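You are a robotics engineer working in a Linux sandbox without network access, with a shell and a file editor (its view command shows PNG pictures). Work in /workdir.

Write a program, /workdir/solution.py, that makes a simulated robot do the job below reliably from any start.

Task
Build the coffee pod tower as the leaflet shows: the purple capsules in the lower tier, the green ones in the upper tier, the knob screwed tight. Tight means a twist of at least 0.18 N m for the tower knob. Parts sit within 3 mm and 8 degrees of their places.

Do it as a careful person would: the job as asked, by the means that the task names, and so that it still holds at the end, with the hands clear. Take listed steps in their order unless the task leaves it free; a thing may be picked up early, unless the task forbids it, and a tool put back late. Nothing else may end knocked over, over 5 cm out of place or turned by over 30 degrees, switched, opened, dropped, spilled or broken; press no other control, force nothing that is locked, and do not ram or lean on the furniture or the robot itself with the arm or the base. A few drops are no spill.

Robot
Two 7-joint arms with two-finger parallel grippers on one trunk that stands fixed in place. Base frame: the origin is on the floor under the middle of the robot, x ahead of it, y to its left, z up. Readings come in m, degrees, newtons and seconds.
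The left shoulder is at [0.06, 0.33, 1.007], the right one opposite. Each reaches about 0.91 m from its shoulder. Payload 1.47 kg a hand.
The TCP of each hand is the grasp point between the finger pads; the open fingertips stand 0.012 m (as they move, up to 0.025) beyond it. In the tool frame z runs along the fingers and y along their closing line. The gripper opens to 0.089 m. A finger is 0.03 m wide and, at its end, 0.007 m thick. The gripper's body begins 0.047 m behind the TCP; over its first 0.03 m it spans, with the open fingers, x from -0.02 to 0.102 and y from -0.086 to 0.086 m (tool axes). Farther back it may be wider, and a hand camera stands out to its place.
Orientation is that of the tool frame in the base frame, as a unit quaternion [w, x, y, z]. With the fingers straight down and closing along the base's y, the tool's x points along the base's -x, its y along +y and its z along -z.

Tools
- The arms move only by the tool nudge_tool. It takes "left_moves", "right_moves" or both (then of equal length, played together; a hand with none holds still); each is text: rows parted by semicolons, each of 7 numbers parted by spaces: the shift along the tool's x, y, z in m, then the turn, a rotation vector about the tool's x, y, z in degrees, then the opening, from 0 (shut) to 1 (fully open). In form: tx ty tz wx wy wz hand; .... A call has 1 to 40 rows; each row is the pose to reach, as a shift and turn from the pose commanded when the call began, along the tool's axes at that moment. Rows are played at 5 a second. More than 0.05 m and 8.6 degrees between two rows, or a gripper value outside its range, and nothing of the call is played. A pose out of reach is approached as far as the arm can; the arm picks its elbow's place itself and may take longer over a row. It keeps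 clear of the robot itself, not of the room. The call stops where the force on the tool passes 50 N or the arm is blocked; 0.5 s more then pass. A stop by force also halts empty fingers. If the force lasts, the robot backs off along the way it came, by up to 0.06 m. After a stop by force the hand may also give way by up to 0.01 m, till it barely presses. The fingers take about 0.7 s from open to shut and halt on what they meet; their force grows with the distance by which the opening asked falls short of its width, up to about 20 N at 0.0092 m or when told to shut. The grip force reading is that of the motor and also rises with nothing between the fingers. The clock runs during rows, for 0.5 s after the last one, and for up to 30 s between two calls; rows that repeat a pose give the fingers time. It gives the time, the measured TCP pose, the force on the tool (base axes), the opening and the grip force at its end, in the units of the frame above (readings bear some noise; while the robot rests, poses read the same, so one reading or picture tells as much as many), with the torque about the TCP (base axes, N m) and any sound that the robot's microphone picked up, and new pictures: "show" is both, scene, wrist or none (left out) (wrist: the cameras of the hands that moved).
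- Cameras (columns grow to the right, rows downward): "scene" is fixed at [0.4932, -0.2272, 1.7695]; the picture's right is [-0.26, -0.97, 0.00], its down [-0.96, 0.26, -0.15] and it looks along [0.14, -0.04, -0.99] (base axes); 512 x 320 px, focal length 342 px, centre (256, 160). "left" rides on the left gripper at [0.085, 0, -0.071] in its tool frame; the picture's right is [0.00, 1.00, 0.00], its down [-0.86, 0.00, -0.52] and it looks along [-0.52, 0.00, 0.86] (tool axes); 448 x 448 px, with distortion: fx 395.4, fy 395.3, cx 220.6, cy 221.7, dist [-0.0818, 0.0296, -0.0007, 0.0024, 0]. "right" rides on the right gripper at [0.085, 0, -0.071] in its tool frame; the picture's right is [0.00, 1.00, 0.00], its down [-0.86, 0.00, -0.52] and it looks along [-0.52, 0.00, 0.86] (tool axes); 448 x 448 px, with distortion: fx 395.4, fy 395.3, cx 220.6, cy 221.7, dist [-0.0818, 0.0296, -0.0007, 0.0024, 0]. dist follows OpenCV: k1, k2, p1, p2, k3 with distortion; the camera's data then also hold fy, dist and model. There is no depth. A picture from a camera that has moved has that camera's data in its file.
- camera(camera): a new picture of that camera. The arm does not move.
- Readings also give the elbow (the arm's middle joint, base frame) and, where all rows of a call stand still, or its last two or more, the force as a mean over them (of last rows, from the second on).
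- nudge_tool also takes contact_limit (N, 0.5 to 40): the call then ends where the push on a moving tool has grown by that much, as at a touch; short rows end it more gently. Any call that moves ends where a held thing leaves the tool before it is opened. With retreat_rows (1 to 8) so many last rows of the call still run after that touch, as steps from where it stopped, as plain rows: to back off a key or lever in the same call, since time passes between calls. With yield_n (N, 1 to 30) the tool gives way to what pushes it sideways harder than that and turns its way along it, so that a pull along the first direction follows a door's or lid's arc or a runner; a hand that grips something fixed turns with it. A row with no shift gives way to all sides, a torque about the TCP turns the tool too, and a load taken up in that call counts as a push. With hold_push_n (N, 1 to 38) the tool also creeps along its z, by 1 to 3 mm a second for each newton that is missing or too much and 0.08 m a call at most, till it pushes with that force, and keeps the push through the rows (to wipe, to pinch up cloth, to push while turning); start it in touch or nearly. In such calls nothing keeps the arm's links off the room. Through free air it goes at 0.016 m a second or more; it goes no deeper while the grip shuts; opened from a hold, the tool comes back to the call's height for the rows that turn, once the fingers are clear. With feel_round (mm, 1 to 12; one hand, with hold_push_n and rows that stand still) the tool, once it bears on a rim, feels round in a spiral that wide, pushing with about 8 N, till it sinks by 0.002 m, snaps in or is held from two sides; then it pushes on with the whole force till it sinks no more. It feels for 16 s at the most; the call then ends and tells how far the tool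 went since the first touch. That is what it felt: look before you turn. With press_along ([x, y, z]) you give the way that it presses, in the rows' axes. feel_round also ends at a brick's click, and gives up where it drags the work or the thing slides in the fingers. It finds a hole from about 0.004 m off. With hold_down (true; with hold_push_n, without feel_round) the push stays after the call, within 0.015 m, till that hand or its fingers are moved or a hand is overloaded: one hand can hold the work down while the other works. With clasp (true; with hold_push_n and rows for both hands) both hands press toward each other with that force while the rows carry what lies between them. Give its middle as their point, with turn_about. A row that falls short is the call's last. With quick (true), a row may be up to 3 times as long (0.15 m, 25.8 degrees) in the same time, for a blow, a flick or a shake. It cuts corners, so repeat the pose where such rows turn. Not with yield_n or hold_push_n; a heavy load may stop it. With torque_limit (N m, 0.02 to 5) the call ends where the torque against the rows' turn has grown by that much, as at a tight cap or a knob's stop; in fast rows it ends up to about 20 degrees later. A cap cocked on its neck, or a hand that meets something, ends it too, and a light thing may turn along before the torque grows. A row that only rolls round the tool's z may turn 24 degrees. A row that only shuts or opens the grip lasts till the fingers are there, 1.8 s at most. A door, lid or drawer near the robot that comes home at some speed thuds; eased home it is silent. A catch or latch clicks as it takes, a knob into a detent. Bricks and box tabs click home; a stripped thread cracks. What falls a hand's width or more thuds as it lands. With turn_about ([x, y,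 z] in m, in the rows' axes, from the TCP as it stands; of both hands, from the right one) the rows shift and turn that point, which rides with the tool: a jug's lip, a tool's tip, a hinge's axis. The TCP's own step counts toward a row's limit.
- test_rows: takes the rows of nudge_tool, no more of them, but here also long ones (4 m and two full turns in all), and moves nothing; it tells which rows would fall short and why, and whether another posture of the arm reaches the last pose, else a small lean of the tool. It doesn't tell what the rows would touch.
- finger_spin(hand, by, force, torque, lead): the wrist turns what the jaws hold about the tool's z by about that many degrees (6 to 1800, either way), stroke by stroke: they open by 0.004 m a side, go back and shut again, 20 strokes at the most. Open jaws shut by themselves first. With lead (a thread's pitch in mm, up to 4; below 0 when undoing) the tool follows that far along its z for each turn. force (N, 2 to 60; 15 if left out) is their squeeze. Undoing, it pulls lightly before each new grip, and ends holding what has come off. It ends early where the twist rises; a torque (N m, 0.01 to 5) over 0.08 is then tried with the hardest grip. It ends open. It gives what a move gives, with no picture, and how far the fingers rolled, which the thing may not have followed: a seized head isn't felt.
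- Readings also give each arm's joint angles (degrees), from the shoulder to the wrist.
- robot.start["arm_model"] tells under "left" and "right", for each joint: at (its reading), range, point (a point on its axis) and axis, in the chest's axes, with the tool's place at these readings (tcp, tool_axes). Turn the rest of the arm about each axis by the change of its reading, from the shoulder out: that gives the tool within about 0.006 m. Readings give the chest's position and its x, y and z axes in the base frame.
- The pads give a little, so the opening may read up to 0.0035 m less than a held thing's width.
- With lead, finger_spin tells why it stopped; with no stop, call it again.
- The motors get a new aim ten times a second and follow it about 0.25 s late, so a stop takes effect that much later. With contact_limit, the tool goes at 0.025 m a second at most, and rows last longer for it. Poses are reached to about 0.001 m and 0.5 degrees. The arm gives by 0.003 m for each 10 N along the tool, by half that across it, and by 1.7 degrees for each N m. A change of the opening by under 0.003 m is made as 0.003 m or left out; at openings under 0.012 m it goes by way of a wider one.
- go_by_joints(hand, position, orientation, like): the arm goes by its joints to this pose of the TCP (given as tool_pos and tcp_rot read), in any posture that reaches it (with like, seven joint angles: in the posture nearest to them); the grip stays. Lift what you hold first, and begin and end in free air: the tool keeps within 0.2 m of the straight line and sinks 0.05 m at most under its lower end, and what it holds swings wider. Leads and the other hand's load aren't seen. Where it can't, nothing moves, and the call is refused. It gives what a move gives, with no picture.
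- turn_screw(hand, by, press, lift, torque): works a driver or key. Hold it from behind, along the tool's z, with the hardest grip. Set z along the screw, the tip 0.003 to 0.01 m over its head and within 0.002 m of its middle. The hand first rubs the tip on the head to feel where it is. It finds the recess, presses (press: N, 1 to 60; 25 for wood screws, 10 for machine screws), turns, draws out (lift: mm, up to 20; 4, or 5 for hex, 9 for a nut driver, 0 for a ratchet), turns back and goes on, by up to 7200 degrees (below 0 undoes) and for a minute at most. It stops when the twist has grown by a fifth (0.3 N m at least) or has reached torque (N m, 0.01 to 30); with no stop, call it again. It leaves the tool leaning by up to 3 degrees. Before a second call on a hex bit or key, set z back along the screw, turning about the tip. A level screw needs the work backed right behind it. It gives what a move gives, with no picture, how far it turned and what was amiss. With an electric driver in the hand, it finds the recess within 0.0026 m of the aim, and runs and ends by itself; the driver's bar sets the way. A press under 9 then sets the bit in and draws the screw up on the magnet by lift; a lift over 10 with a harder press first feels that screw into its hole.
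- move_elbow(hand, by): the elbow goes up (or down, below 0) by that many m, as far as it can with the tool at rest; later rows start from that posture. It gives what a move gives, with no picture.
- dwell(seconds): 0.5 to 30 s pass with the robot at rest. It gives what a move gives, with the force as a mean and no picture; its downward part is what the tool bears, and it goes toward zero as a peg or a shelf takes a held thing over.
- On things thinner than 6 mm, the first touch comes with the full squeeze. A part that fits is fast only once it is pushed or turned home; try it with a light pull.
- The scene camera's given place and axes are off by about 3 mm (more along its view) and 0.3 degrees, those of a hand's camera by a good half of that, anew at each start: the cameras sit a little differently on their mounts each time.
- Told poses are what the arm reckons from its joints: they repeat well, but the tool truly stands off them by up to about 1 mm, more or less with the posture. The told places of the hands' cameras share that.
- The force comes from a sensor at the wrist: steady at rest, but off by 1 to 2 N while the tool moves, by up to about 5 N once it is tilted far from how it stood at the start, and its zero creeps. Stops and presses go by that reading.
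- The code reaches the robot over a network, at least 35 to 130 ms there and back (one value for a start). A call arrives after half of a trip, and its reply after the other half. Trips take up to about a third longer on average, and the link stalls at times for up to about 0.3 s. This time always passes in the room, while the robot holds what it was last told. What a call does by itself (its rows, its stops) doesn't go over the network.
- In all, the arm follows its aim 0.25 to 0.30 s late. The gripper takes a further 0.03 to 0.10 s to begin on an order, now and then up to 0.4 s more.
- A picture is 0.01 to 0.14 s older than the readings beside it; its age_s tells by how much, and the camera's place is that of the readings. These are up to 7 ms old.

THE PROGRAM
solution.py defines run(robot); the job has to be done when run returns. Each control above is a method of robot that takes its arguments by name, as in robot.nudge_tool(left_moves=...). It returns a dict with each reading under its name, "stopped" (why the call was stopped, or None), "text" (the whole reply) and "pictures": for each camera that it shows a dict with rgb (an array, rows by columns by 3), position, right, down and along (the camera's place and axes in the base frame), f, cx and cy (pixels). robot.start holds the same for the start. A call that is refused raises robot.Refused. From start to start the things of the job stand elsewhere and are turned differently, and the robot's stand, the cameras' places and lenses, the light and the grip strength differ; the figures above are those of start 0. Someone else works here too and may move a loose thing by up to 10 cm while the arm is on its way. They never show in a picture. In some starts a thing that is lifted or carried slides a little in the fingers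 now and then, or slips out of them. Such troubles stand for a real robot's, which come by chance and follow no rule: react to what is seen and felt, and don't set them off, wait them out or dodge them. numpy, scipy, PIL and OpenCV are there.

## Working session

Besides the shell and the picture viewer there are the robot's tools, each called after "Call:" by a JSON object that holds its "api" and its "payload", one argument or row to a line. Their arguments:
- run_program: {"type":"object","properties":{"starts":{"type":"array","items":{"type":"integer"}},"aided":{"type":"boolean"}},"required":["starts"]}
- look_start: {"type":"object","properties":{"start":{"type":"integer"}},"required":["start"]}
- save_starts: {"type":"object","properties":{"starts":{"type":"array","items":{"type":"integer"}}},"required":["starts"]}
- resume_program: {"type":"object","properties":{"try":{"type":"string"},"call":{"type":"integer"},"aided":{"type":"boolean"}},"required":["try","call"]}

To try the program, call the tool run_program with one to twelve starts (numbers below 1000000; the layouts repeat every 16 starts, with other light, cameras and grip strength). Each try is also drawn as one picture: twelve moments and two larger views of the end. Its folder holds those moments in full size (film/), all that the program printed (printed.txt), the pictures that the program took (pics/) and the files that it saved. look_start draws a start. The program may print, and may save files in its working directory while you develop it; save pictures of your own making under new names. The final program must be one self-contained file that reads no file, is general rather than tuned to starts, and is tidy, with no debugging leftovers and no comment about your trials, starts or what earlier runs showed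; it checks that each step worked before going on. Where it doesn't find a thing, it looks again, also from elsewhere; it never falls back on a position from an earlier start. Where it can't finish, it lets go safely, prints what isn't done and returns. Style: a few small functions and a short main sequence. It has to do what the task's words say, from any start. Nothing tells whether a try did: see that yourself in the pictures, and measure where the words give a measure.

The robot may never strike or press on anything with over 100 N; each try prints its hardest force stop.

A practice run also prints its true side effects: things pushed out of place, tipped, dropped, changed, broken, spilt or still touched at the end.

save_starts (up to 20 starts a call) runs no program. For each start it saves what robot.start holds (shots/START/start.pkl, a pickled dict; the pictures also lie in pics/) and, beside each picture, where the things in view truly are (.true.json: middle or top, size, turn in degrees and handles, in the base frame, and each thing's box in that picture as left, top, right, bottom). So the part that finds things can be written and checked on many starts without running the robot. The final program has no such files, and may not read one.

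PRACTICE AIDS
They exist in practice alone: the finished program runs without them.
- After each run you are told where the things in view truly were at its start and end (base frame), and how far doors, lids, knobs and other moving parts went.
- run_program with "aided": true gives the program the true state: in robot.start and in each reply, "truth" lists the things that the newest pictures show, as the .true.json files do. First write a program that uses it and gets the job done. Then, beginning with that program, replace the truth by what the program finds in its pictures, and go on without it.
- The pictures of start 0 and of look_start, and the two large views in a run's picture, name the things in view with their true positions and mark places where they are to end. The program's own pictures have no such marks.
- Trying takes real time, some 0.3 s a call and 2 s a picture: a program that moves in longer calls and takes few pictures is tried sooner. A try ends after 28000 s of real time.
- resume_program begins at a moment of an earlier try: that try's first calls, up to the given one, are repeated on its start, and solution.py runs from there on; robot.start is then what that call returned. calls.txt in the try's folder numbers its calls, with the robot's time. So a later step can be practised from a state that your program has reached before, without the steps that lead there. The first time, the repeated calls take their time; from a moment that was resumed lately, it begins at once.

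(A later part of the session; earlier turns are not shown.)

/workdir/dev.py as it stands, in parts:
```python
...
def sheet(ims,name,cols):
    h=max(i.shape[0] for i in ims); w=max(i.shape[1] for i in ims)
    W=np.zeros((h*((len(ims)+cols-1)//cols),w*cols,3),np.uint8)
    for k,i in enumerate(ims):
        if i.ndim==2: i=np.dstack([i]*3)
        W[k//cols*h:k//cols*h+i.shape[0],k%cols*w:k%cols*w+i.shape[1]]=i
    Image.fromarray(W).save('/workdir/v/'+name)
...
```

```bash
cd /workdir && cat src/c_arm.py src/d_scene.py src/e_plan.py src/z_dev.py build.sh
```

```text
# ---------------------------------------------------------------- the arms

class Arm:
    def __init__(self, robot, side):
        self.robot, self.side = robot, side
        self.outward = 1 if side == "left" else -1
        self.model = {key: np.array(value) for key, value in robot.start["arm_model"][side].items()}
        self.chest = np.array(robot.start["chest position"])
        self.shoulder = self.chest + self.model["point"][0]
        self.mount = np.eye(4)  # the correction of the camera's told place
        self.held = None        # the part in the fingers, with its pose in the tool's frame
        self.grasp = None       # the hand pose in which it was taken
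        self.read(robot.start)
        self.opening = self.width

    def read(self, reply):
        w, x, y, z = reply[f"{self.side}_tcp_rot"]
        self.tool = frame(reply[f"{self.side}_tool_pos"], Rotation.from_quat([x, y, z, w]).as_rotvec(degrees=True))
        self.width = reply[f"{self.side}_width"]
        self.push, self.twist = reply[f"{self.side}_wrist_force"][2], reply[f"{self.side}_ft_torque"][2]
        self.joints = np.array(reply[f"{self.side}_joint angles"])
        self.hand = hand_pose(self.tool, heading(self.tool[:3, 3] - self.shoulder) + self.outward * self.joints[6])
        return reply

    @property
    def grips(self):
        return self.width > self.opening + 0.002

    def call(self, control, **arguments):
        return self.read(getattr(self.robot, control)(**arguments))

    def nudge(self, rows, **options):
        """Plays shifts and turns in the tool's axes; tells why it was stopped, if it was."""
        rows = np.c_[rows, np.full(len(rows), self.opening / FULL_OPENING)]
        text = "; ".join(" ".join(f"{value:.5f}" for value in row) for row in rows)
        return self.call("nudge_tool", **{f"{self.side}_moves": text}, **options)["stopped"]

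    def play(self, path, **options):
        shifts = np.linalg.inv(self.tool) @ tool_frame(path)
        return self.nudge(np.c_[shifts[:, :3, 3], rotation_vector(shifts[:, :3, :3])], **options)

    def roll(self, turns, depth=0.0, **options):
        return self.nudge([(0, 0, depth, 0, 0, turn) for turn in turns], **options)

    def move(self, *corners, stride=0.04, **options):
        """Goes through free air, in stretches between which it keeps the elbow swung inward, or at least upright."""
        path = np.array(steps(self.hand, corners, stride) + [corners[-1]])
        while len(path):
            swing, _, drop = self.elbow(self.links(self.joints)[1])
            aim = SWING if swing > 0 else 0
            if abs(swing - aim) > 10 and abs(drop) > 0.01:
                self.call("move_elbow", hand=self.side, by=-float(drop))
            swings = self.elbow(self.links(self.predict(self.joints, path[:40]))[1])[0]
            fine = (abs(swings - aim) < 20) & (abs(path[:40, 3:] - self.hand[3:]).sum(axis=1) < 165)
            count = max(int(np.cumprod(fine).sum()), min(2, len(path)))
            stopped = self.play(path[:count], **options)
            if stopped or np.linalg.norm((self.hand - path[count - 1]) / (0.008, 0.008, 0.008, 4, 4)) > 1:
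                raise Failed(stopped or f"the {self.side} hand fell short of its pose")
            path = path[count:]

    def grip(self, opening):
        self.opening = np.clip(opening, 0, FULL_OPENING)
        self.roll([0])

    def links(self, joints):
        """The tool's frame, and a point on each joint's axis with that axis."""
        turned = frame(np.broadcast_to(self.chest, (*joints.shape[:-1], 3)))
        points, axes = [], []
        for k, (point, axis) in enumerate(zip(self.model["point"], self.model["axis"])):
            points.append(turned[..., :3, :3] @ point + turned[..., :3, 3])
            axes.append(turned[..., :3, :3] @ axis)
            turn = (joints[..., k:k + 1] - self.model["at"][k]) * axis
            turned = turned @ frame(point, turn) @ frame(-point)
        tool = turned @ frame(self.model["tcp"], rotation_vector(self.model["tool_axes"].T))
        return tool, np.stack(points, -2), np.stack(axes, -2)

    def elbow(self, points):
        """The elbow's swing toward the robot's middle, its shift per radian, and how far it should drop."""
        shoulder, elbow, wrist = points[..., 0, :], points[..., 3, :], points[..., 4, :]
        axis = unit(wrist - shoulder)
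        inward = unit(np.cross(axis, UP)) * self.outward
        upward = unit(UP - axis * axis[..., 2:])
        across, above = (((elbow - shoulder) * way).sum(-1) for way in (inward, upward))
        drop = upward[..., 2] * (above - np.hypot(across, above) * np.cos(np.radians(SWING * (across > 0))))
        return np.degrees(np.arctan2(across, above)), inward * above[..., None] - upward * across[..., None], drop

    def predict(self, joints, path, keep_swing=False):
        """The joint angles along a path: the arm makes the least joint motion that gets there."""
        history = []
        for hand in path:
            tool, points, axes = self.links(joints)
            goal = tool_frame(hand)
            turn = rotation_vector(goal[..., :3, :3] @ np.swapaxes(tool[..., :3, :3], -1, -2))
            error = np.concatenate([goal[..., :3, 3] - tool[..., :3, 3], np.radians(turn)], -1)
            effect = np.concatenate([np.cross(axes, tool[..., None, :3, 3] - points), axes], -1)
            if keep_swing:
                swing, shift, _ = self.elbow(points)
                along = (np.cross(axes, points[..., 3:4, :] - points) * unit(shift)[..., None, :]).sum(-1)
                effect = np.concatenate([effect, (along * (np.arange(7) < 3))[..., None]], -1)
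                missing = np.radians(SWING - swing) * np.linalg.norm(shift, axis=-1)
                error = np.concatenate([error, missing[..., None] / 2], -1)
            square = np.swapaxes(effect, -1, -2) @ effect + 1e-4 * np.eye(effect.shape[-1])
            joints = joints + np.degrees(effect @ np.linalg.solve(square, error[..., None]))[..., 0]
            history.append(joints)
        return np.array(history)


# ---------------------------------------------------------------- what stands where

YAWS = changes(yaw=range(0, 360, 10))


def heights(things):
    """The table map of how high the things reach."""
    field = np.full(MAP_SHAPE, TABLE, np.float32)
    for _, corners in sorted((solid for thing in things for solid in thing.solids), key=lambda s: s[1][:, 2].max()):
        paint(field, cells(corners), corners[:, 2].max())
    return field


def grown(field, margin):
    return cv2.dilate(field, cv2.getStructuringElement(cv2.MORPH_ELLIPSE, (2 * round(margin / CELL) + 1,) * 2))


def look_up(field, points):
    column, row = np.moveaxis(np.round(cells(points)).astype(int), -1, 0)
    return field[row.clip(0, MAP_SHAPE[0] - 1), column.clip(0, MAP_SHAPE[1] - 1)]


def distances_from(point):
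    return np.linalg.norm(MAP_PLACES - point[:2], axis=-1)


def best_place(merit):
    return MAP_PLACES[np.unravel_index(merit.argmax(), MAP_SHAPE)]


def settle(views, kind, place, reaches=NEAR):
    """The thing that the views show near a place: standing if it may be, else on its side or its head."""
    thing, = search(views, [Thing(kind, place)], place, changes(yaw=kind.guesses), reaches=reaches)
    if kind.lying and thing.support < 0.7:
        for rest, starts in (kind.on_side, YAWS[::3]), (frame(UP * kind.height, (0, 180, 0)), YAWS[:1]):
            fallen, = search(views, [Thing(kind, place @ rest)], place, starts, reaches=reaches)
            if fallen.support > thing.support + (0.05 if kind is KNOB else 0.15):
                thing = fallen
    return thing


def find(views, kind, count, known):
    """The things of a kind that the views bear out best, away from those that are known."""
    allowed = grown(heights(known), 0.008) < TABLE + 0.001
    found = [(likeness, settle(views, kind, place)) for likeness, place in candidates(views, kind, allowed)[:count + 3]]
    found.sort(key=lambda each: -each[0] - each[1].support)
    return [thing for likeness, thing in found[:count] if likeness > 0.45 and thing.support > 0.3]


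def find_wall(views):
    """The y at which the table's top ends on the right."""
    layer = table_map(views, "blue", 0)[0] - table_map(views, "brown", 0)[0]
    near, far = np.round((np.array([0.45, 0.8]) - MAP_CORNER[0]) / CELL).astype(int)
    profile = np.median(layer[near:far, :MAP_SHAPE[1] // 3], axis=0)
    return MAP_CORNER[1] + CELL * ndimage.gaussian_filter1d(profile, 3, order=1).argmax() + 0.01


class Scene:
    """What the robot knows of the table."""

    def __init__(self):
        self.wall = -0.45  # a cautious guess till the wall has been seen
        self.fixtures, self.loose = [], []
        self.tower = {}  # the base and the parts that are in their places, by their numbers
        self.area = np.zeros(MAP_SHAPE, np.uint8)

    @property
    def things(self):
        return [*self.fixtures, *self.loose, *self.tower.values()]

    @property
    def missing(self):
        return [number for number in PLAN if number not in self.tower]

    def heights(self, without=None):
        field = heights([thing for thing in self.things if thing is not without])
        field[:, :round((self.wall - MAP_CORNER[1]) / CELL)] = 2.0
        return field

    def take_stock(self, views):
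        """Finds the leaflet, the label feeder and the parts that are not accounted for."""
        self.fixtures = []
        for view in views:
            view.hidden = [solid for thing in self.things for solid in thing.solids]
        for kind in (LEAFLET, FEEDER):
            self.fixtures += find(views, kind, 1, self.things)
        for kind in (TIER, PURPLE, GREEN, KNOB, SPACER):
            wanted = sum(step[0] is kind for step in PLAN.values()) - sum(thing.kind is kind for thing in self.things)
            if wanted > 0:
                self.loose += find(views, kind, wanted, self.things)
        if not self.area.any():
            paint(self.area, cells(np.array([thing.pose[:3, 3] for thing in (self.tower[0], *self.loose)])), 1)

    def seats(self, number):
        """The poses that a part may take on the tower."""
        kind, carrier, place = PLAN[number]
        seat = self.tower[carrier].pose @ frame(np.array(place) / 1000)
        if kind in (TIER, SPACER):
            seat[:3, :3] = self.tower[0].pose[:3, :3]
            return seat @ YAWS[::9]
        return seat @ YAWS

    def finished(self):
        """The scene as it will be when the tower is complete."""
        future = copy(self)
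        for number in self.missing:
            future.tower = {**future.tower, number: Thing(PLAN[number][0], future.seats(number)[0])}
        return future

    def room(self, part):
        """The table map of how far off the nearest other thing is."""
        return ndimage.distance_transform_edt(self.heights(part) < TABLE + 0.001) * CELL

    def site(self, arm):
        """A better pose nearby for the base if the tower would lack room or be out of reach, else None."""
        base = self.tower[0]
        spare = np.minimum(self.room(base) - TIER.radius, REACH - distances_from(arm.shoulder))
        spare = np.minimum(spare, MAP_PLACES[..., 1] - self.wall - 0.17)
        if look_up(spare, base.pose[:3, 3]) > 0.001:
            return None
        place = best_place(np.minimum(spare, 0.02) - distances_from(base.pose[:3, 3]) / 5)
        return frame((*place - base.pose[:2, 3], 0)) @ base.pose

    def free_spots(self, part, arms):
        """A few roomy places between the parts, easy for these arms to reach."""
        merit = np.minimum(self.room(part), ndimage.distance_transform_edt(self.area) * CELL + 0.05) * self.area
        for arm in arms:
            merit *= abs(distances_from(arm.shoulder) - 0.52) < 0.14
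        spots = []
        while len(spots) < 4 and merit.max() > part.kind.radius + 0.008:
            spots.append(best_place(merit))
            merit *= distances_from(spots[-1]) > 0.04
        return np.c_[np.reshape(spots, (-1, 2)), np.full(len(spots), TABLE)]


# ---------------------------------------------------------------- choosing how to hold things

CLEARANCE = 0.014

# Ways to take a part, as lists of the hand's turn from the part's heading, its lean and its shift along the tool's x.
FROM_ABOVE = list(product(range(0, 360, 10), range(-20, 41, 10), [0]))
PLUMB = list(product(range(0, 360, 10), [0], [0]))
SQUARE = list(product(range(0, 360, 90), range(-20, 51, 10), [0]))
TIPPING = [*product([0], (-35, -30), [0]), *product([180], (45, 50, 55, 60, 65), [0])]
FLIPPING = list(product(range(0, 360, 30), (-35, 60, 65), [0]))
ACROSS = list(product((0, 180), range(-30, 51, 10), [0]))
ENDWISE = list(product((75, 90, 105, 255, 270, 285), range(-30, 51, 10), (-0.006, 0, 0.006)))


def above(hand, z=TRAVEL):
    return hand + RISE * (z - hand[..., 2:3])


def route(arm, scene, goal):
    """The corners of a way to above the goal; the hand turns only where it has room to."""
    def roomy(hand):
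        away = hand[..., :2] - arm.shoulder[:2]
        place = arm.shoulder[:2] + unit(away) * np.linalg.norm(away, axis=-1, keepdims=True).clip(0.40, 0.64)
        place = np.maximum(place, (0, scene.wall + 0.19))
        ahead = heading(place - arm.shoulder[:2])[..., None]
        yaw, lean = hand[..., 3:4].clip(ahead - 140, ahead + 140), hand[..., 4:].clip(-15, 15)
        return np.concatenate([place, hand[..., 2:3], yaw, lean], -1)

    start = above(arm.hand, max(arm.hand[2], TRAVEL))
    return [start, roomy(start), roomy(goal), goal]


def travel(arm, scene, goal):
    corners = route(arm, scene, goal)
    arm.move(*(corners[::3] if (abs(goal - arm.hand)[3:] < 12).all() else corners))


def rate_room(hands, width, field):
    """How far the hand stays from everything: 0 where it touches, 1 where it has ample room."""
    points = moved(tool_frame(hands), hand_points(width))
    guards = [grown(field + (field > TABLE + 0.001) * margin / 2, margin) for margin in (0.002, 0.004, 0.008, 0.012, 0.02)]
    return (points[..., 2:] > look_up(np.dstack(guards), points) + 0.001).all(axis=1).mean(axis=1)


def rate_posture(arm, scene, hands, field):
    """How far the arm stays from its limits and from the room on its way to the hand poses, from 0 to 1."""
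    joints, slack, guard = np.broadcast_to(arm.joints, (len(hands), 7)), [], grown(field, 0.08)
    start, (low, high) = np.broadcast_to(arm.hand, hands.shape), arm.model["range"].T
    for goal in (*route(arm, scene, above(hands))[2:], hands):
        joints, start = arm.predict(joints, steps(start, [goal], 0.08, 20) + [goal] * 2, True)[-1], goal
        tool, links, _ = arm.links(joints)
        elbow, wrist = links[:, 3], links[:, 4]
        slack += [2 - np.linalg.norm(tool[:, :3, 3] - goal[:, :3], axis=-1) / 0.002,
                  (np.minimum(joints - low, high - joints).min(axis=-1) - 12) / 25,
                  (joints[:, 3] - 35) / 20, (155 - joints[:, 3]) / 10, (joints[:, 5] - 22) / 20,
                  (elbow[:, 1] - scene.wall - 0.11) / 0.04, (wrist[:, 1] - scene.wall - 0.10) / 0.04,
                  (wrist[:, 2] - look_up(guard, wrist) - 0.08) / 0.03]
    return np.min(slack, axis=0).clip(0, 1)


def rate(arm, scene, hands, width, part=None):
    """The merit of hand poses for taking a part of that width or setting it down; 0 rules a pose out."""
    _, first, same = np.unique(np.round(hands.reshape(-1, 5) / (0.002, 0.002, 0.002, 5, 5)), True, True, axis=0)
    unlike, field = hands.reshape(-1, 5)[first], scene.heights(without=part)
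    merit = 1.0 * (abs(unlike[:, 4]) < 66)
    if merit.any():
        merit[merit > 0] = rate_room(unlike[merit > 0], width + CLEARANCE, field)
    if merit.any():
        merit[merit > 0] = np.minimum(merit[merit > 0], rate_posture(arm, scene, unlike[merit > 0], field))
    return merit[same].reshape(hands.shape[:-1])


def hands_for(arm, tools):
    return hand_pose(tools, heading(tools[..., :3, 3] - arm.shoulder))


def span(part, way):
    return part.kind.height if way is ENDWISE else part.kind.width


def grasps(arm, part, way):
    """The hand poses that have the part between the fingers."""
    axis, width = part.pose[:3, 2], span(part, way)
    centre = part.pose[:3, 3] + axis * (width / 2 if way is ENDWISE else part.kind.hold)
    yaw = heading(part.pose[:3, 1]) - 90
    tools = (tool_frame([(*centre, yaw + turn, lean) for turn, lean, _ in way])
             @ frame([(shift, 0, 0.010 - fingertip(width)) for _, _, shift in way]))
    lowest = moved(tools, hand_boxes(width)[0])[..., 2].min(axis=-1)
    return hands_for(arm, frame(UP * np.maximum(TABLE + 0.003 - lowest, 0)[:, None]) @ tools)


def choose_grasp(arm, scene, part, way, goals):
    """The best hand pose for taking the part to one of the goals, or None."""
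    hands, (turns, leans, shifts) = grasps(arm, part, way), np.array(way).T
    merit = rate(arm, scene, hands, span(part, way), part)
    effort = abs(leans) / 150 + abs(hands[:, 3] - arm.hand[3]) / 1500
    effort += abs(shifts) * 20 + part.lies * abs(wrap(turns, 90)) / 80
    hands, effort, merit = hands[merit > 0], effort[merit > 0, None], merit[merit > 0, None]
    if not len(hands):
        return None
    ends = hands_for(arm, goals @ np.linalg.inv(part.pose) @ tool_frame(hands)[:, None])
    end_merit = rate(arm, scene, ends, span(part, way), part)
    score = np.minimum(merit, end_merit) + (merit + end_merit) / 10 - effort - abs(ends[..., 3] - hands[:, 3:4]) / 1500
    return hands[np.where(end_merit > 0, score, -9).max(axis=1).argmax()] if end_merit.any() else None


def choose_goal(arm, scene, goals):
    """The index of the goal to which the held part is best brought."""
    hands = hands_for(arm, goals @ np.linalg.inv(arm.held.pose))
    merit = rate(arm, scene, hands, arm.width)
    if not merit.any():
        raise Failed(f"the hand has no room to set the {arm.held.kind.name} down")
    return np.where(merit > 0, merit - abs(hands[:, 3] - arm.hand[3]) / 1000, -9).argmax()


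def easy_goals(arms, scene, part, rest, way):
    """Poses like rest, at free spots within the arms' reach, from which the first arm can well take the part that way."""
    spots = scene.free_spots(part, arms)
    if not len(spots):
        raise Failed(f"there is no free place for the {part.kind.name}")
    goals = (frame(spots)[:, None] @ YAWS[::2] @ frame((*-rest[:2, 3], -TABLE)) @ rest).reshape(-1, 4, 4)
    hands = np.array([grasps(arms[0], Thing(part.kind, goal), way) for goal in goals])
    merit = rate(arms[0], scene.finished(), hands, part.kind.width, part).max(axis=1)
    return goals[merit >= 0.7 * merit.max()]

# ---- dev harness
import pickle as _pk, time as _time, traceback as _tb
np.set_printoptions(precision=4, suppress=True, linewidth=250)
_LOG = []
def log(*a):
    _LOG.append(' '.join(str(x) for x in a))
def _strip(r):
    r = dict(r); r['pictures'] = {k: {a: b for a, b in p.items() if a != 'rgb'} for k, p in (r.get('pictures') or {}).items()}
    return r
class _Proxy:
    def __init__(s, r): s._r = r; s.start = r.start; s.Refused = r.Refused; s.calls = [('start', {}, _strip(r.start))]
    def __getattr__(s, name):
        def f(**k):
            r = getattr(s._r, name)(**k); s.calls.append((name, k, _strip(r)))
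            side = k.get('hand') or k.get('camera') or ('left' if 'left_moves' in k else 'right')
            if name == 'camera': log('#%d' % (len(s.calls) - 1), 'camera', side); return r
            opt = {a: (len(b.split(';')) if 'moves' in a else np.round(b, 3).tolist() if not isinstance(b, (str, bool)) else b) for a, b in k.items()}
            note = [l for l in r['text'].split('\n') if not l.startswith(('left_', 'right_', 't:', 'chest', 'right joints', 'left joints'))]
            log('#%d' % (len(s.calls) - 1), name[:5], *opt.values(), 't', r['t'], r[side + '_tool_pos'], np.round(r[side + '_joint angles']).astype(int).tolist(), 'ey', r[side + '_elbow'][1], 'F', r[side + '_wrist_force'][2], 'w', r[side + '_width'], note or '')
            return r
        return f
_run = run
def run(robot):
    p = _Proxy(robot); t0 = _time.time()
    try: _run(p)
    except Exception:
        log(_tb.format_exc()); raise
    finally:
        log('real time', _time.time() - t0)
        _pk.dump(p.calls, open('calls.pkl', 'wb')); open('log.txt', 'w').write('\n'.join(_LOG) + '\n')
#!/bin/bash
cd /workdir
case "$1" in
  final) cat src/[a-y]_*.py | grep -v '^ *log(' > solution.py;;
  fault) cat src/[a-y]_*.py fault.py src/z_dev.py > solution.py;;
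  *) cat src/[a-y]_*.py src/z_dev.py > solution.py;;
esac
python3 -c "import ast;ast.parse(open('solution.py').read())"
```

```bash
cd /workdir && for s in 310 312 319; do echo == $s; cat runs/034_start$s/printed.txt; ls runs/034_start$s; ls runs/034_start$s/pics | wc -l; done
```

```text
== 310
Held up: stopped in row 5 (right hand): the held thing left the tool; the commanded pose is now the measured one.
Held up: the knob is no longer where it was.
Held up: neither hand can take the knob.
Held up: neither hand can take the knob.
Held up: the knob is no longer where it was.
Held up: neither hand can take the knob.
Held up: neither hand can take the knob.
Held up: the knob is no longer where it was.
Held up: neither hand can take the knob.
Held up: neither hand can take the knob.
Not done: placing part 12 (knob), tightening the knob.
calls.txt
film
film.png
pics
printed.txt
solution.py
296
== 312
Held up: stopped in row 10 (right hand): the held thing left the tool; the commanded pose is now the measured one.
Held up: the purple capsule is no longer where it was.
Held up: the purple capsule is no longer where it was.
Held up: the purple capsule is no longer where it was.
Held up: the purple capsule is no longer where it was.
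Held up: the purple capsule is no longer where it was.
Held up: the purple capsule is no longer where it was.
Held up: the purple capsule is no longer where it was.
Held up: the purple capsule is no longer where it was.
Held up: the purple capsule is no longer where it was.
Not done: placing part 5 (purple capsule), placing part 6 (spacer), placing part 7 (tier), placing part 8 (green capsule), placing part 9 (green capsule), placing part 10 (green capsule), placing part 11 (green capsule), placing part 12 (knob), tightening the knob.
calls.txt
film
film.png
pics
printed.txt
solution.py
252
== 319
Held up: stopped in row 4 (right hand): the held thing left the tool; the commanded pose is now the measured one.
Held up: neither hand can take the knob.
Held up: neither hand can take the knob.
Held up: neither hand can take the knob.
Held up: neither hand can take the knob.
Held up: neither hand can take the knob.
Held up: neither hand can take the knob.
Held up: neither hand can take the knob.
Held up: neither hand can take the knob.
Held up: neither hand can take the knob.
Not done: placing part 12 (knob), tightening the knob.
calls.txt
film
film.png
pics
printed.txt
solution.py
274
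```

View /workdir/runs/034_start319/film.png

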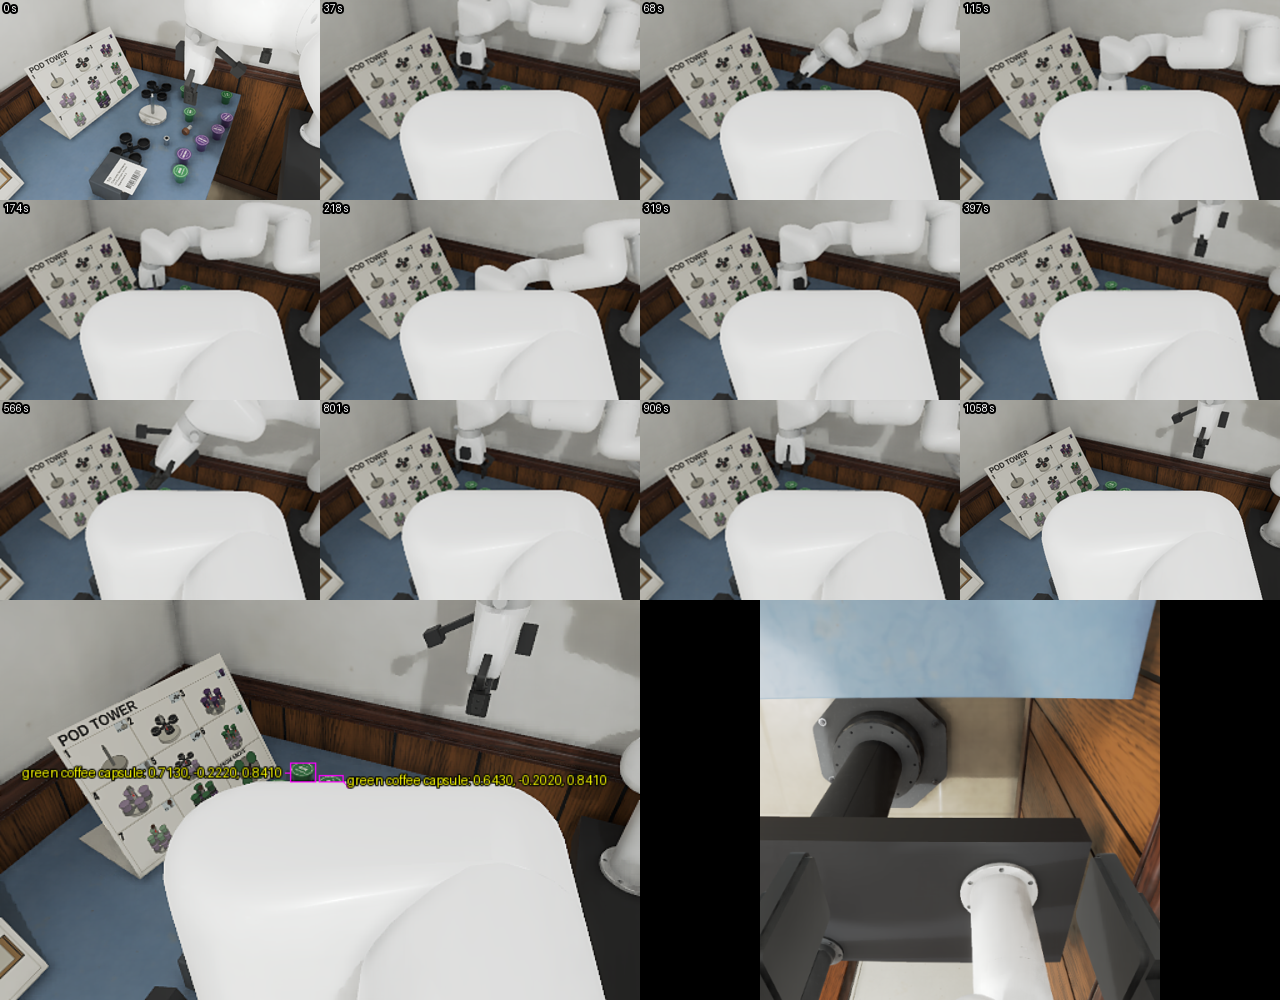

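View /workdir/runs/034_start312/film.png

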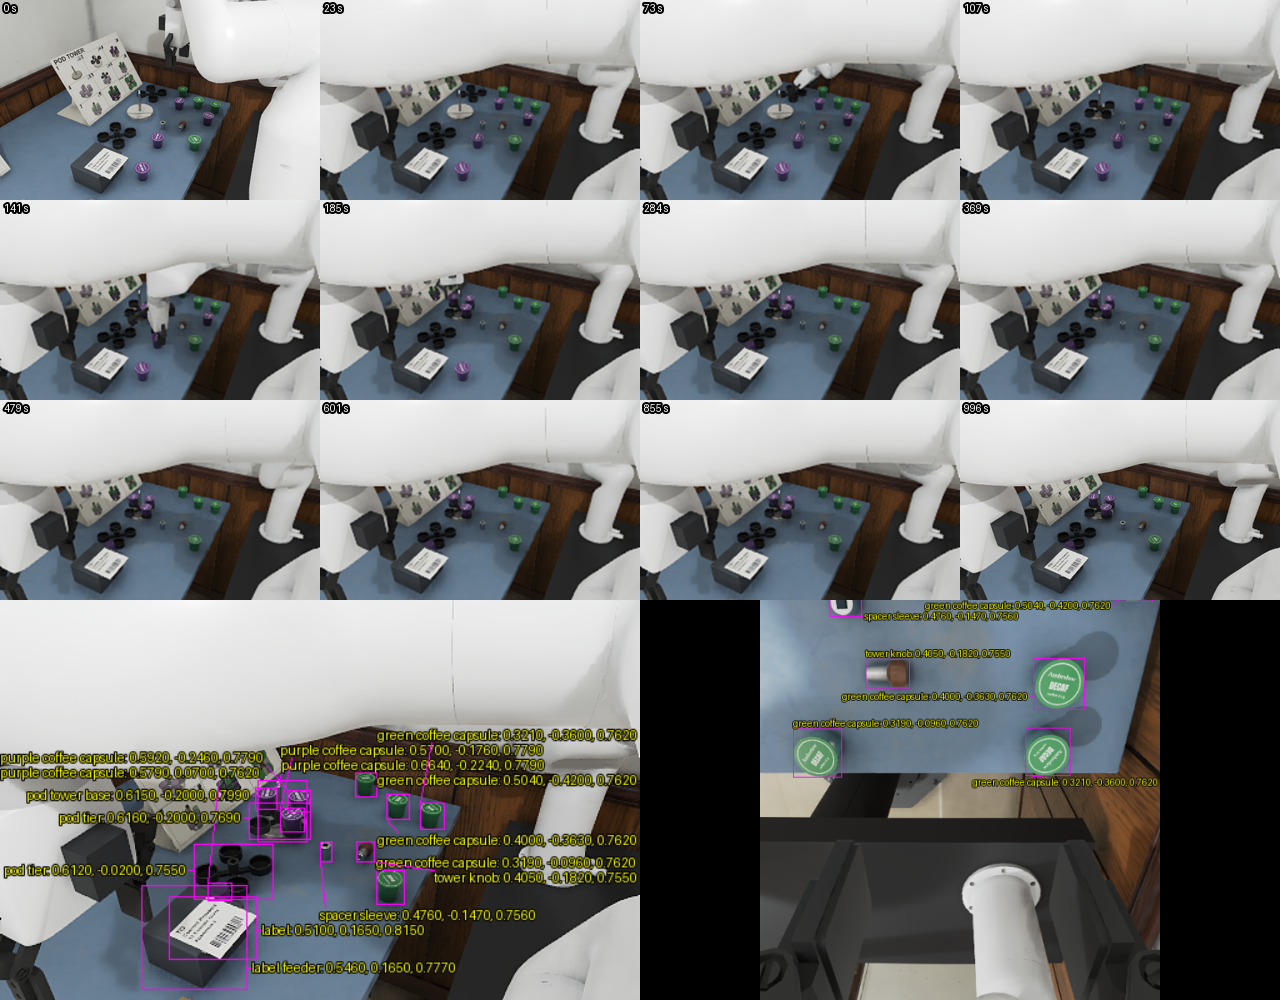

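View /workdir/runs/034_start310/film.png

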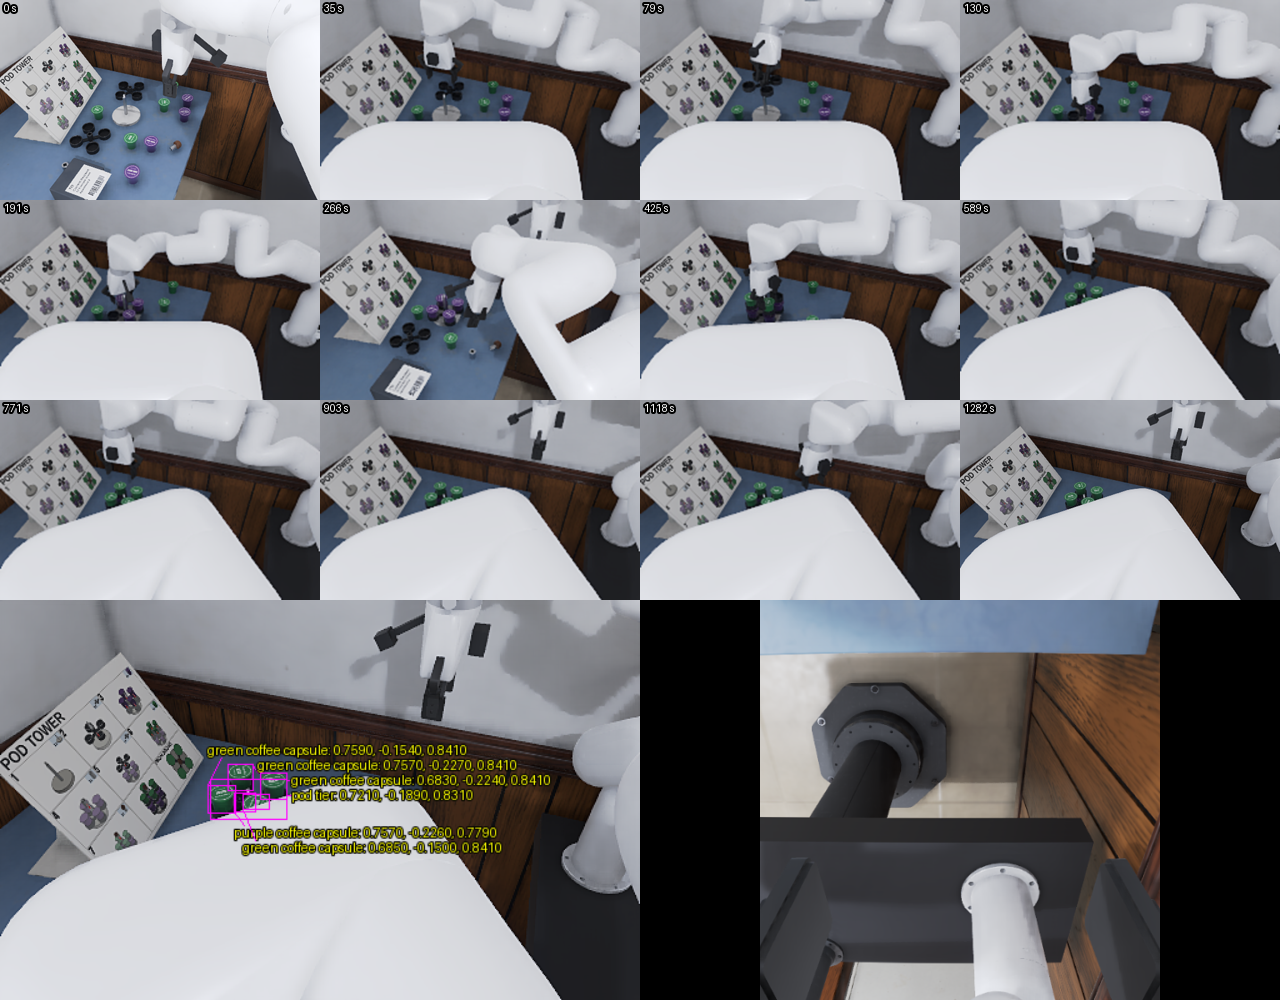

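```bash
cd /workdir && cat dev.py; head -5 runs/034_start319/calls.txt | cut -c1-300; grep -n "left the tool" runs/034_start31*/calls.txt | cut -c1-300; ls runs/034_start319/pics | head -8; cat runs/034_start319/pics/$(ls runs/034_start319/pics | sed -n 9p)| head -c 1200
```

```text
import pickle,glob,os,numpy as np,cv2
from PIL import Image
np.set_printoptions(precision=4,suppress=True,linewidth=200)
def calls(run):
    run=glob.glob(f'/workdir/runs/{run}*')[0] if not os.path.isdir(run) else run
    C=pickle.load(open(run+'/calls.pkl','rb'))
    files={c:sorted(glob.glob(f'{run}/pics/*_{c}.png')) for c in ('left','right','scene')}
    for i,(n,k,r) in enumerate(C):
        for cam,p in r['pictures'].items():
            p['rgb']=np.array(Image.open(files[cam].pop(0)).convert('RGB'))
    return C
def shots(run):
    out=[]; last={}
    for i,(n,k,r) in enumerate(calls(run)):
        last={**last,**r,'call':i}
        if n=='camera': out.append(last)
    return out
def truth(replies):
    out=[]
    for r in replies:
        for t in r.get('truth',[]):
            if not any(o['name']==t['name'] and o['centre']==t['centre'] for o in out): out.append(t)
    return out
def sheet(ims,name,cols):
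    h=max(i.shape[0] for i in ims); w=max(i.shape[1] for i in ims)
    W=np.zeros((h*((len(ims)+cols-1)//cols),w*cols,3),np.uint8)
    for k,i in enumerate(ims):
        if i.ndim==2: i=np.dstack([i]*3)
        W[k//cols*h:k//cols*h+i.shape[0],k%cols*w:k%cols*w+i.shape[1]]=i
    Image.fromarray(W).save('/workdir/v/'+name)
def load_src(*names):
    G={}; exec(compile(''.join(open(f).read() for f in sorted(glob.glob('/workdir/src/[a-y]_*.py')) if not names or os.path.basename(f)[0] in names),'src','exec'),G); return G
RUNS=['011_start2','011_start4']+[f'012_start{s}' for s in (0,5,6,7,9,13,15)]
import types
def view(G,r,arm=None,cam='right',w=None):
    rob=types.SimpleNamespace(start={**START,**r},camera=lambda camera:r)
    A=G['Arm'](rob,cam)
    if w: A.width=w
    v=G['View'](A)
    if arm is not None: v.arm=arm
    return v
START=pickle.load(open('/workdir/shots/0/start.pkl','rb'))
def views(G,S):
    V=[view(G,r,cam=next(iter(r['pictures']))) for r in S]
    for v in V:
        if v.arm.side=='right': v.arm=V[0].arm
    return V
NAMES={'base':'BASE','tier':'TIER','purple':'PURPLE','green':'GREEN','spacer':'SPACER','knob':'KNOB','tower leaflet':'LEAFLET','feeder':'FEEDER'}
def overlay(G,v,things,size=400,pad=12,gamma=1):
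    P,N,St=G['outline'](v,G['back_to_front'](v,things)); uv=v.project(P)
    allp=v.project(np.vstack([c for t in things for _,c in t.solids])).clip(0,448)
    m=(allp.min(0)+allp.max(0))/2; h=(allp.max(0)-allp.min(0)).max()/2+pad; S=size/2/h
    im=cv2.warpAffine((255*(v.rgb.clip(0,255)/255)**gamma).astype(np.uint8),np.array([[S,0,(h-m[0])*S],[0,S,(h-m[1])*S]]),(size,size),flags=cv2.INTER_CUBIC)
    if len(P):
        off,w=G['find_edges'](v,uv,N,St,3)
        for p,o,ww in zip((uv-m+h)*S,off,w): cv2.circle(im,tuple(np.round(p*16).astype(int)),20,(0,255,0) if abs(o)<1.2 and ww>0.5 else (255,0,0),-1,cv2.LINE_AA,4)
    return im
def calibrated(G,run):
    S=shots(run); V=views(G,S); T=truth(S); Thing,fit,BASE,frame,UP=(G[k] for k in('Thing','fit','BASE','frame','UP'))
    b=Thing(BASE,G['candidates'](V[:6],BASE)[0][1]); ms=(0.002,0.002,0.002,0.2,0.2,0.2)
    b=fit(V,[b],(0.01,0.01,0,0,0,0),mount_spread=ms)[0]
    b=max([fit(V[6:],[Thing(BASE,b.pose@frame(turn=UP*a))],(0.001,0.001,0,0,0,10),reaches=(3,3,2,2))[0] for a in range(0,90,15)],key=lambda t:t.support)
    return V,T,fit(V,[b],(0.01,0.01,0,0,0,5),reaches=(3,3,2,2),mount_spread=ms)[0]
1 0.8 s nudge_tool
2 5.8 s nudge_tool
3 7.3 s nudge_tool
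4 8.6 s move_elbow
5 10.3 s nudge_tool
000_left.json
000_left.png
000_right.json
000_right.png
000_scene.json
000_scene.png
011_right.json
011_right.png
{"position": [0.5891, -0.2563, 1.2103], "right": [-0.6468, -0.7627, 0.0051], "down": [-0.7419, 0.6276, -0.2358], "along": [0.1766, -0.1563, -0.9718], "f": 395.4, "cx": 220.6, "cy": 221.7, "fy": 395.3, "dist": [-0.0818, 0.0296, -0.0007, 0.0024, 0], "model": "radial", "age_s": 0.131}
```

```bash
cd /workdir && python3 - <<'E'
import glob,numpy as np
from PIL import Image
from dev import sheet
for s in (312,319,310):
    f=sorted(glob.glob(f'runs/034_start{s}/pics/*_right.png'),key=lambda p:int(p.split('/')[-1].split('_')[0]))
    print(s,[int(p.split('/')[-1].split('_')[0]) for p in f])
E
for s in 312 319 310; do echo $s; awk '{printf "%s:%s:%s ", $1,$2,substr($4,1,3)}' runs/034_start$s/calls.txt | cut -c1-9000 | tail -c 6000 | head -c 100; echo; done
```

```text
312 [0, 8, 10, 16, 20, 22, 24, 32, 34, 37, 40, 46, 55, 66, 71, 77, 85, 89, 96, 104, 108, 114, 123, 129, 148, 150, 154, 158, 160, 162, 171, 173, 175, 178, 183, 199, 201, 206, 210, 212, 216, 221, 224, 226, 229, 236, 249, 251, 256, 259, 261, 263, 270, 272, 274, 277, 282, 295, 298, 303, 305, 308, 312, 319, 321, 324, 327, 334, 352, 356, 360, 363, 365, 369, 374, 376, 379, 382, 388, 392, 406, 411, 415, 418, 420, 422, 428, 430, 432, 435, 440, 453, 455, 459, 462, 464, 466, 475, 477, 479, 482, 487, 501, 505, 509, 512, 514, 517, 524, 526, 528, 531, 538, 553, 557, 561, 564, 566, 568, 575, 577, 579, 582, 586]
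319 [0, 11, 14, 20, 23, 25, 28, 36, 40, 42, 46, 52, 59, 68, 72, 78, 86, 90, 97, 105, 110, 119, 127, 133, 139, 148, 151, 157, 167, 171, 177, 187, 192, 198, 206, 210, 215, 224, 228, 234, 241, 246, 254, 262, 266, 285, 287, 292, 294, 298, 300, 309, 311, 313, 317, 334, 336, 342, 345, 347, 351, 357, 359, 361, 364, 381, 385, 389, 393, 395, 397, 404, 406, 408, 411, 428, 430, 435, 437, 440, 443, 452, 454, 456, 459, 479, 483, 488, 491, 493, 498, 504, 506, 508, 511, 528, 530, 535, 538, 540, 542, 550, 552, 554, 557, 574, 576, 581, 583, 586, 588, 597, 599, 601, 604, 623, 625, 630, 633, 635, 639, 645, 647, 650, 653, 671, 673, 678, 682, 684, 686, 693, 695, 697, 700]
310 [0, 8, 10, 16, 20, 22, 24, 33, 36, 38, 42, 48, 55, 67, 72, 80, 89, 95, 102, 110, 114, 120, 128, 131, 138, 148, 175, 181, 193, 196, 206, 218, 224, 233, 237, 242, 250, 253, 258, 267, 272, 277, 285, 288, 295, 302, 307, 317, 331, 349, 351, 356, 358, 361, 363, 373, 375, 377, 379, 388, 391, 396, 412, 416, 420, 423, 425, 428, 435, 437, 439, 441, 458, 462, 466, 469, 471, 473, 481, 483, 485, 487, 503, 507, 511, 514, 516, 518, 527, 530, 532, 535, 545, 561, 565, 569, 572, 574, 578, 583, 585, 587, 589, 605, 607, 612, 615, 617, 619, 626, 628, 630, 632, 648, 650, 655, 657, 660, 664, 672, 674, 676, 678, 687, 702, 706, 712, 714, 717, 720, 726, 729, 731, 733, 749, 753, 757, 760, 762, 764, 771, 773, 775, 777]
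312
.5:nud 116:213.5:nud 117:216.5:nud 118:217.6:mov 119:218.9:nud 120:220.0:mov 121:221.2:nud 122:222.2
319
.3:cam 228:381.0:nud 229:382.0:mov 230:383.4:nud 231:383.5:cam 232:385.5:nud 233:388.7:nud 234:389.8
310
nud 227:427.1:nud 228:428.3:nud 229:428.4:cam 230:432.4:nud 231:433.7:mov 232:434.9:nud 233:436.4:nu
```

```bash
cd /workdir && cat > mp.py <<'E'
import sys,glob,numpy as np,cv2
from PIL import Image
from dev import sheet
run,nums=sys.argv[1],[int(a) for a in sys.argv[2:]]
ims=[]
for n in nums:
    f=glob.glob(f'runs/{run}/pics/{n:03d}_*.png')[0]
    im=np.array(Image.open(f).convert('RGB')).copy(); cv2.putText(im,str(n),(5,20),0,0.7,(255,255,0),2); ims.append(im)
sheet(ims,'m.png',min(4,len(ims)) if len(ims)!=6 else 3)
E
python3 mp.py 034_start312 148 150 154 158 160 162 183 236; cp v/m.png v/m1.png; python3 mp.py 034_start319 254 262 266 285 287 292 294 300; cp v/m.png v/m2.png; python3 mp.py 034_start310 307 317 331 349 351 356 361 388; cp v/m.png v/m3.png; sed -n 126,136p runs/034_start312/calls.txt; sed -n 264,274p runs/034_start319/calls.txt;  sed -n 314,338p runs/034_start310/calls.txt
```

```text
126 225.6 s nudge_tool
127 226.8 s move_elbow
128 228.0 s nudge_tool
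129 228.1 s camera
130 229.2 s move_elbow
131 231.0 s nudge_tool
132 231.0 s camera
133 232.6 s nudge_tool
134 232.7 s camera
135 234.5 s nudge_tool
136 234.5 s camera
264 423.6 s move_elbow
265 424.7 s nudge_tool
266 425.9 s move_elbow
267 427.1 s nudge_tool
268 428.2 s move_elbow
269 430.5 s nudge_tool
270 431.5 s move_elbow
271 432.5 s nudge_tool
272 432.6 s camera
273 435.2 s nudge_tool
274 435.2 s camera
314 572.5 s nudge_tool
315 572.6 s camera
316 573.7 s move_elbow
317 575.6 s nudge_tool
318 575.7 s camera
319 577.7 s nudge_tool
320 577.8 s camera
321 579.0 s move_elbow
322 580.5 s nudge_tool
323 581.8 s move_elbow
324 583.2 s nudge_tool
325 584.3 s move_elbow
326 586.6 s nudge_tool
327 587.7 s move_elbow
328 588.7 s nudge_tool
329 588.8 s camera
330 591.5 s nudge_tool
331 591.5 s camera
332 594.2 s nudge_tool
333 594.3 s camera
334 597.0 s nudge_tool
335 597.0 s camera
336 622.4 s nudge_tool
337 624.6 s nudge_tool
338 625.8 s move_elbow
```

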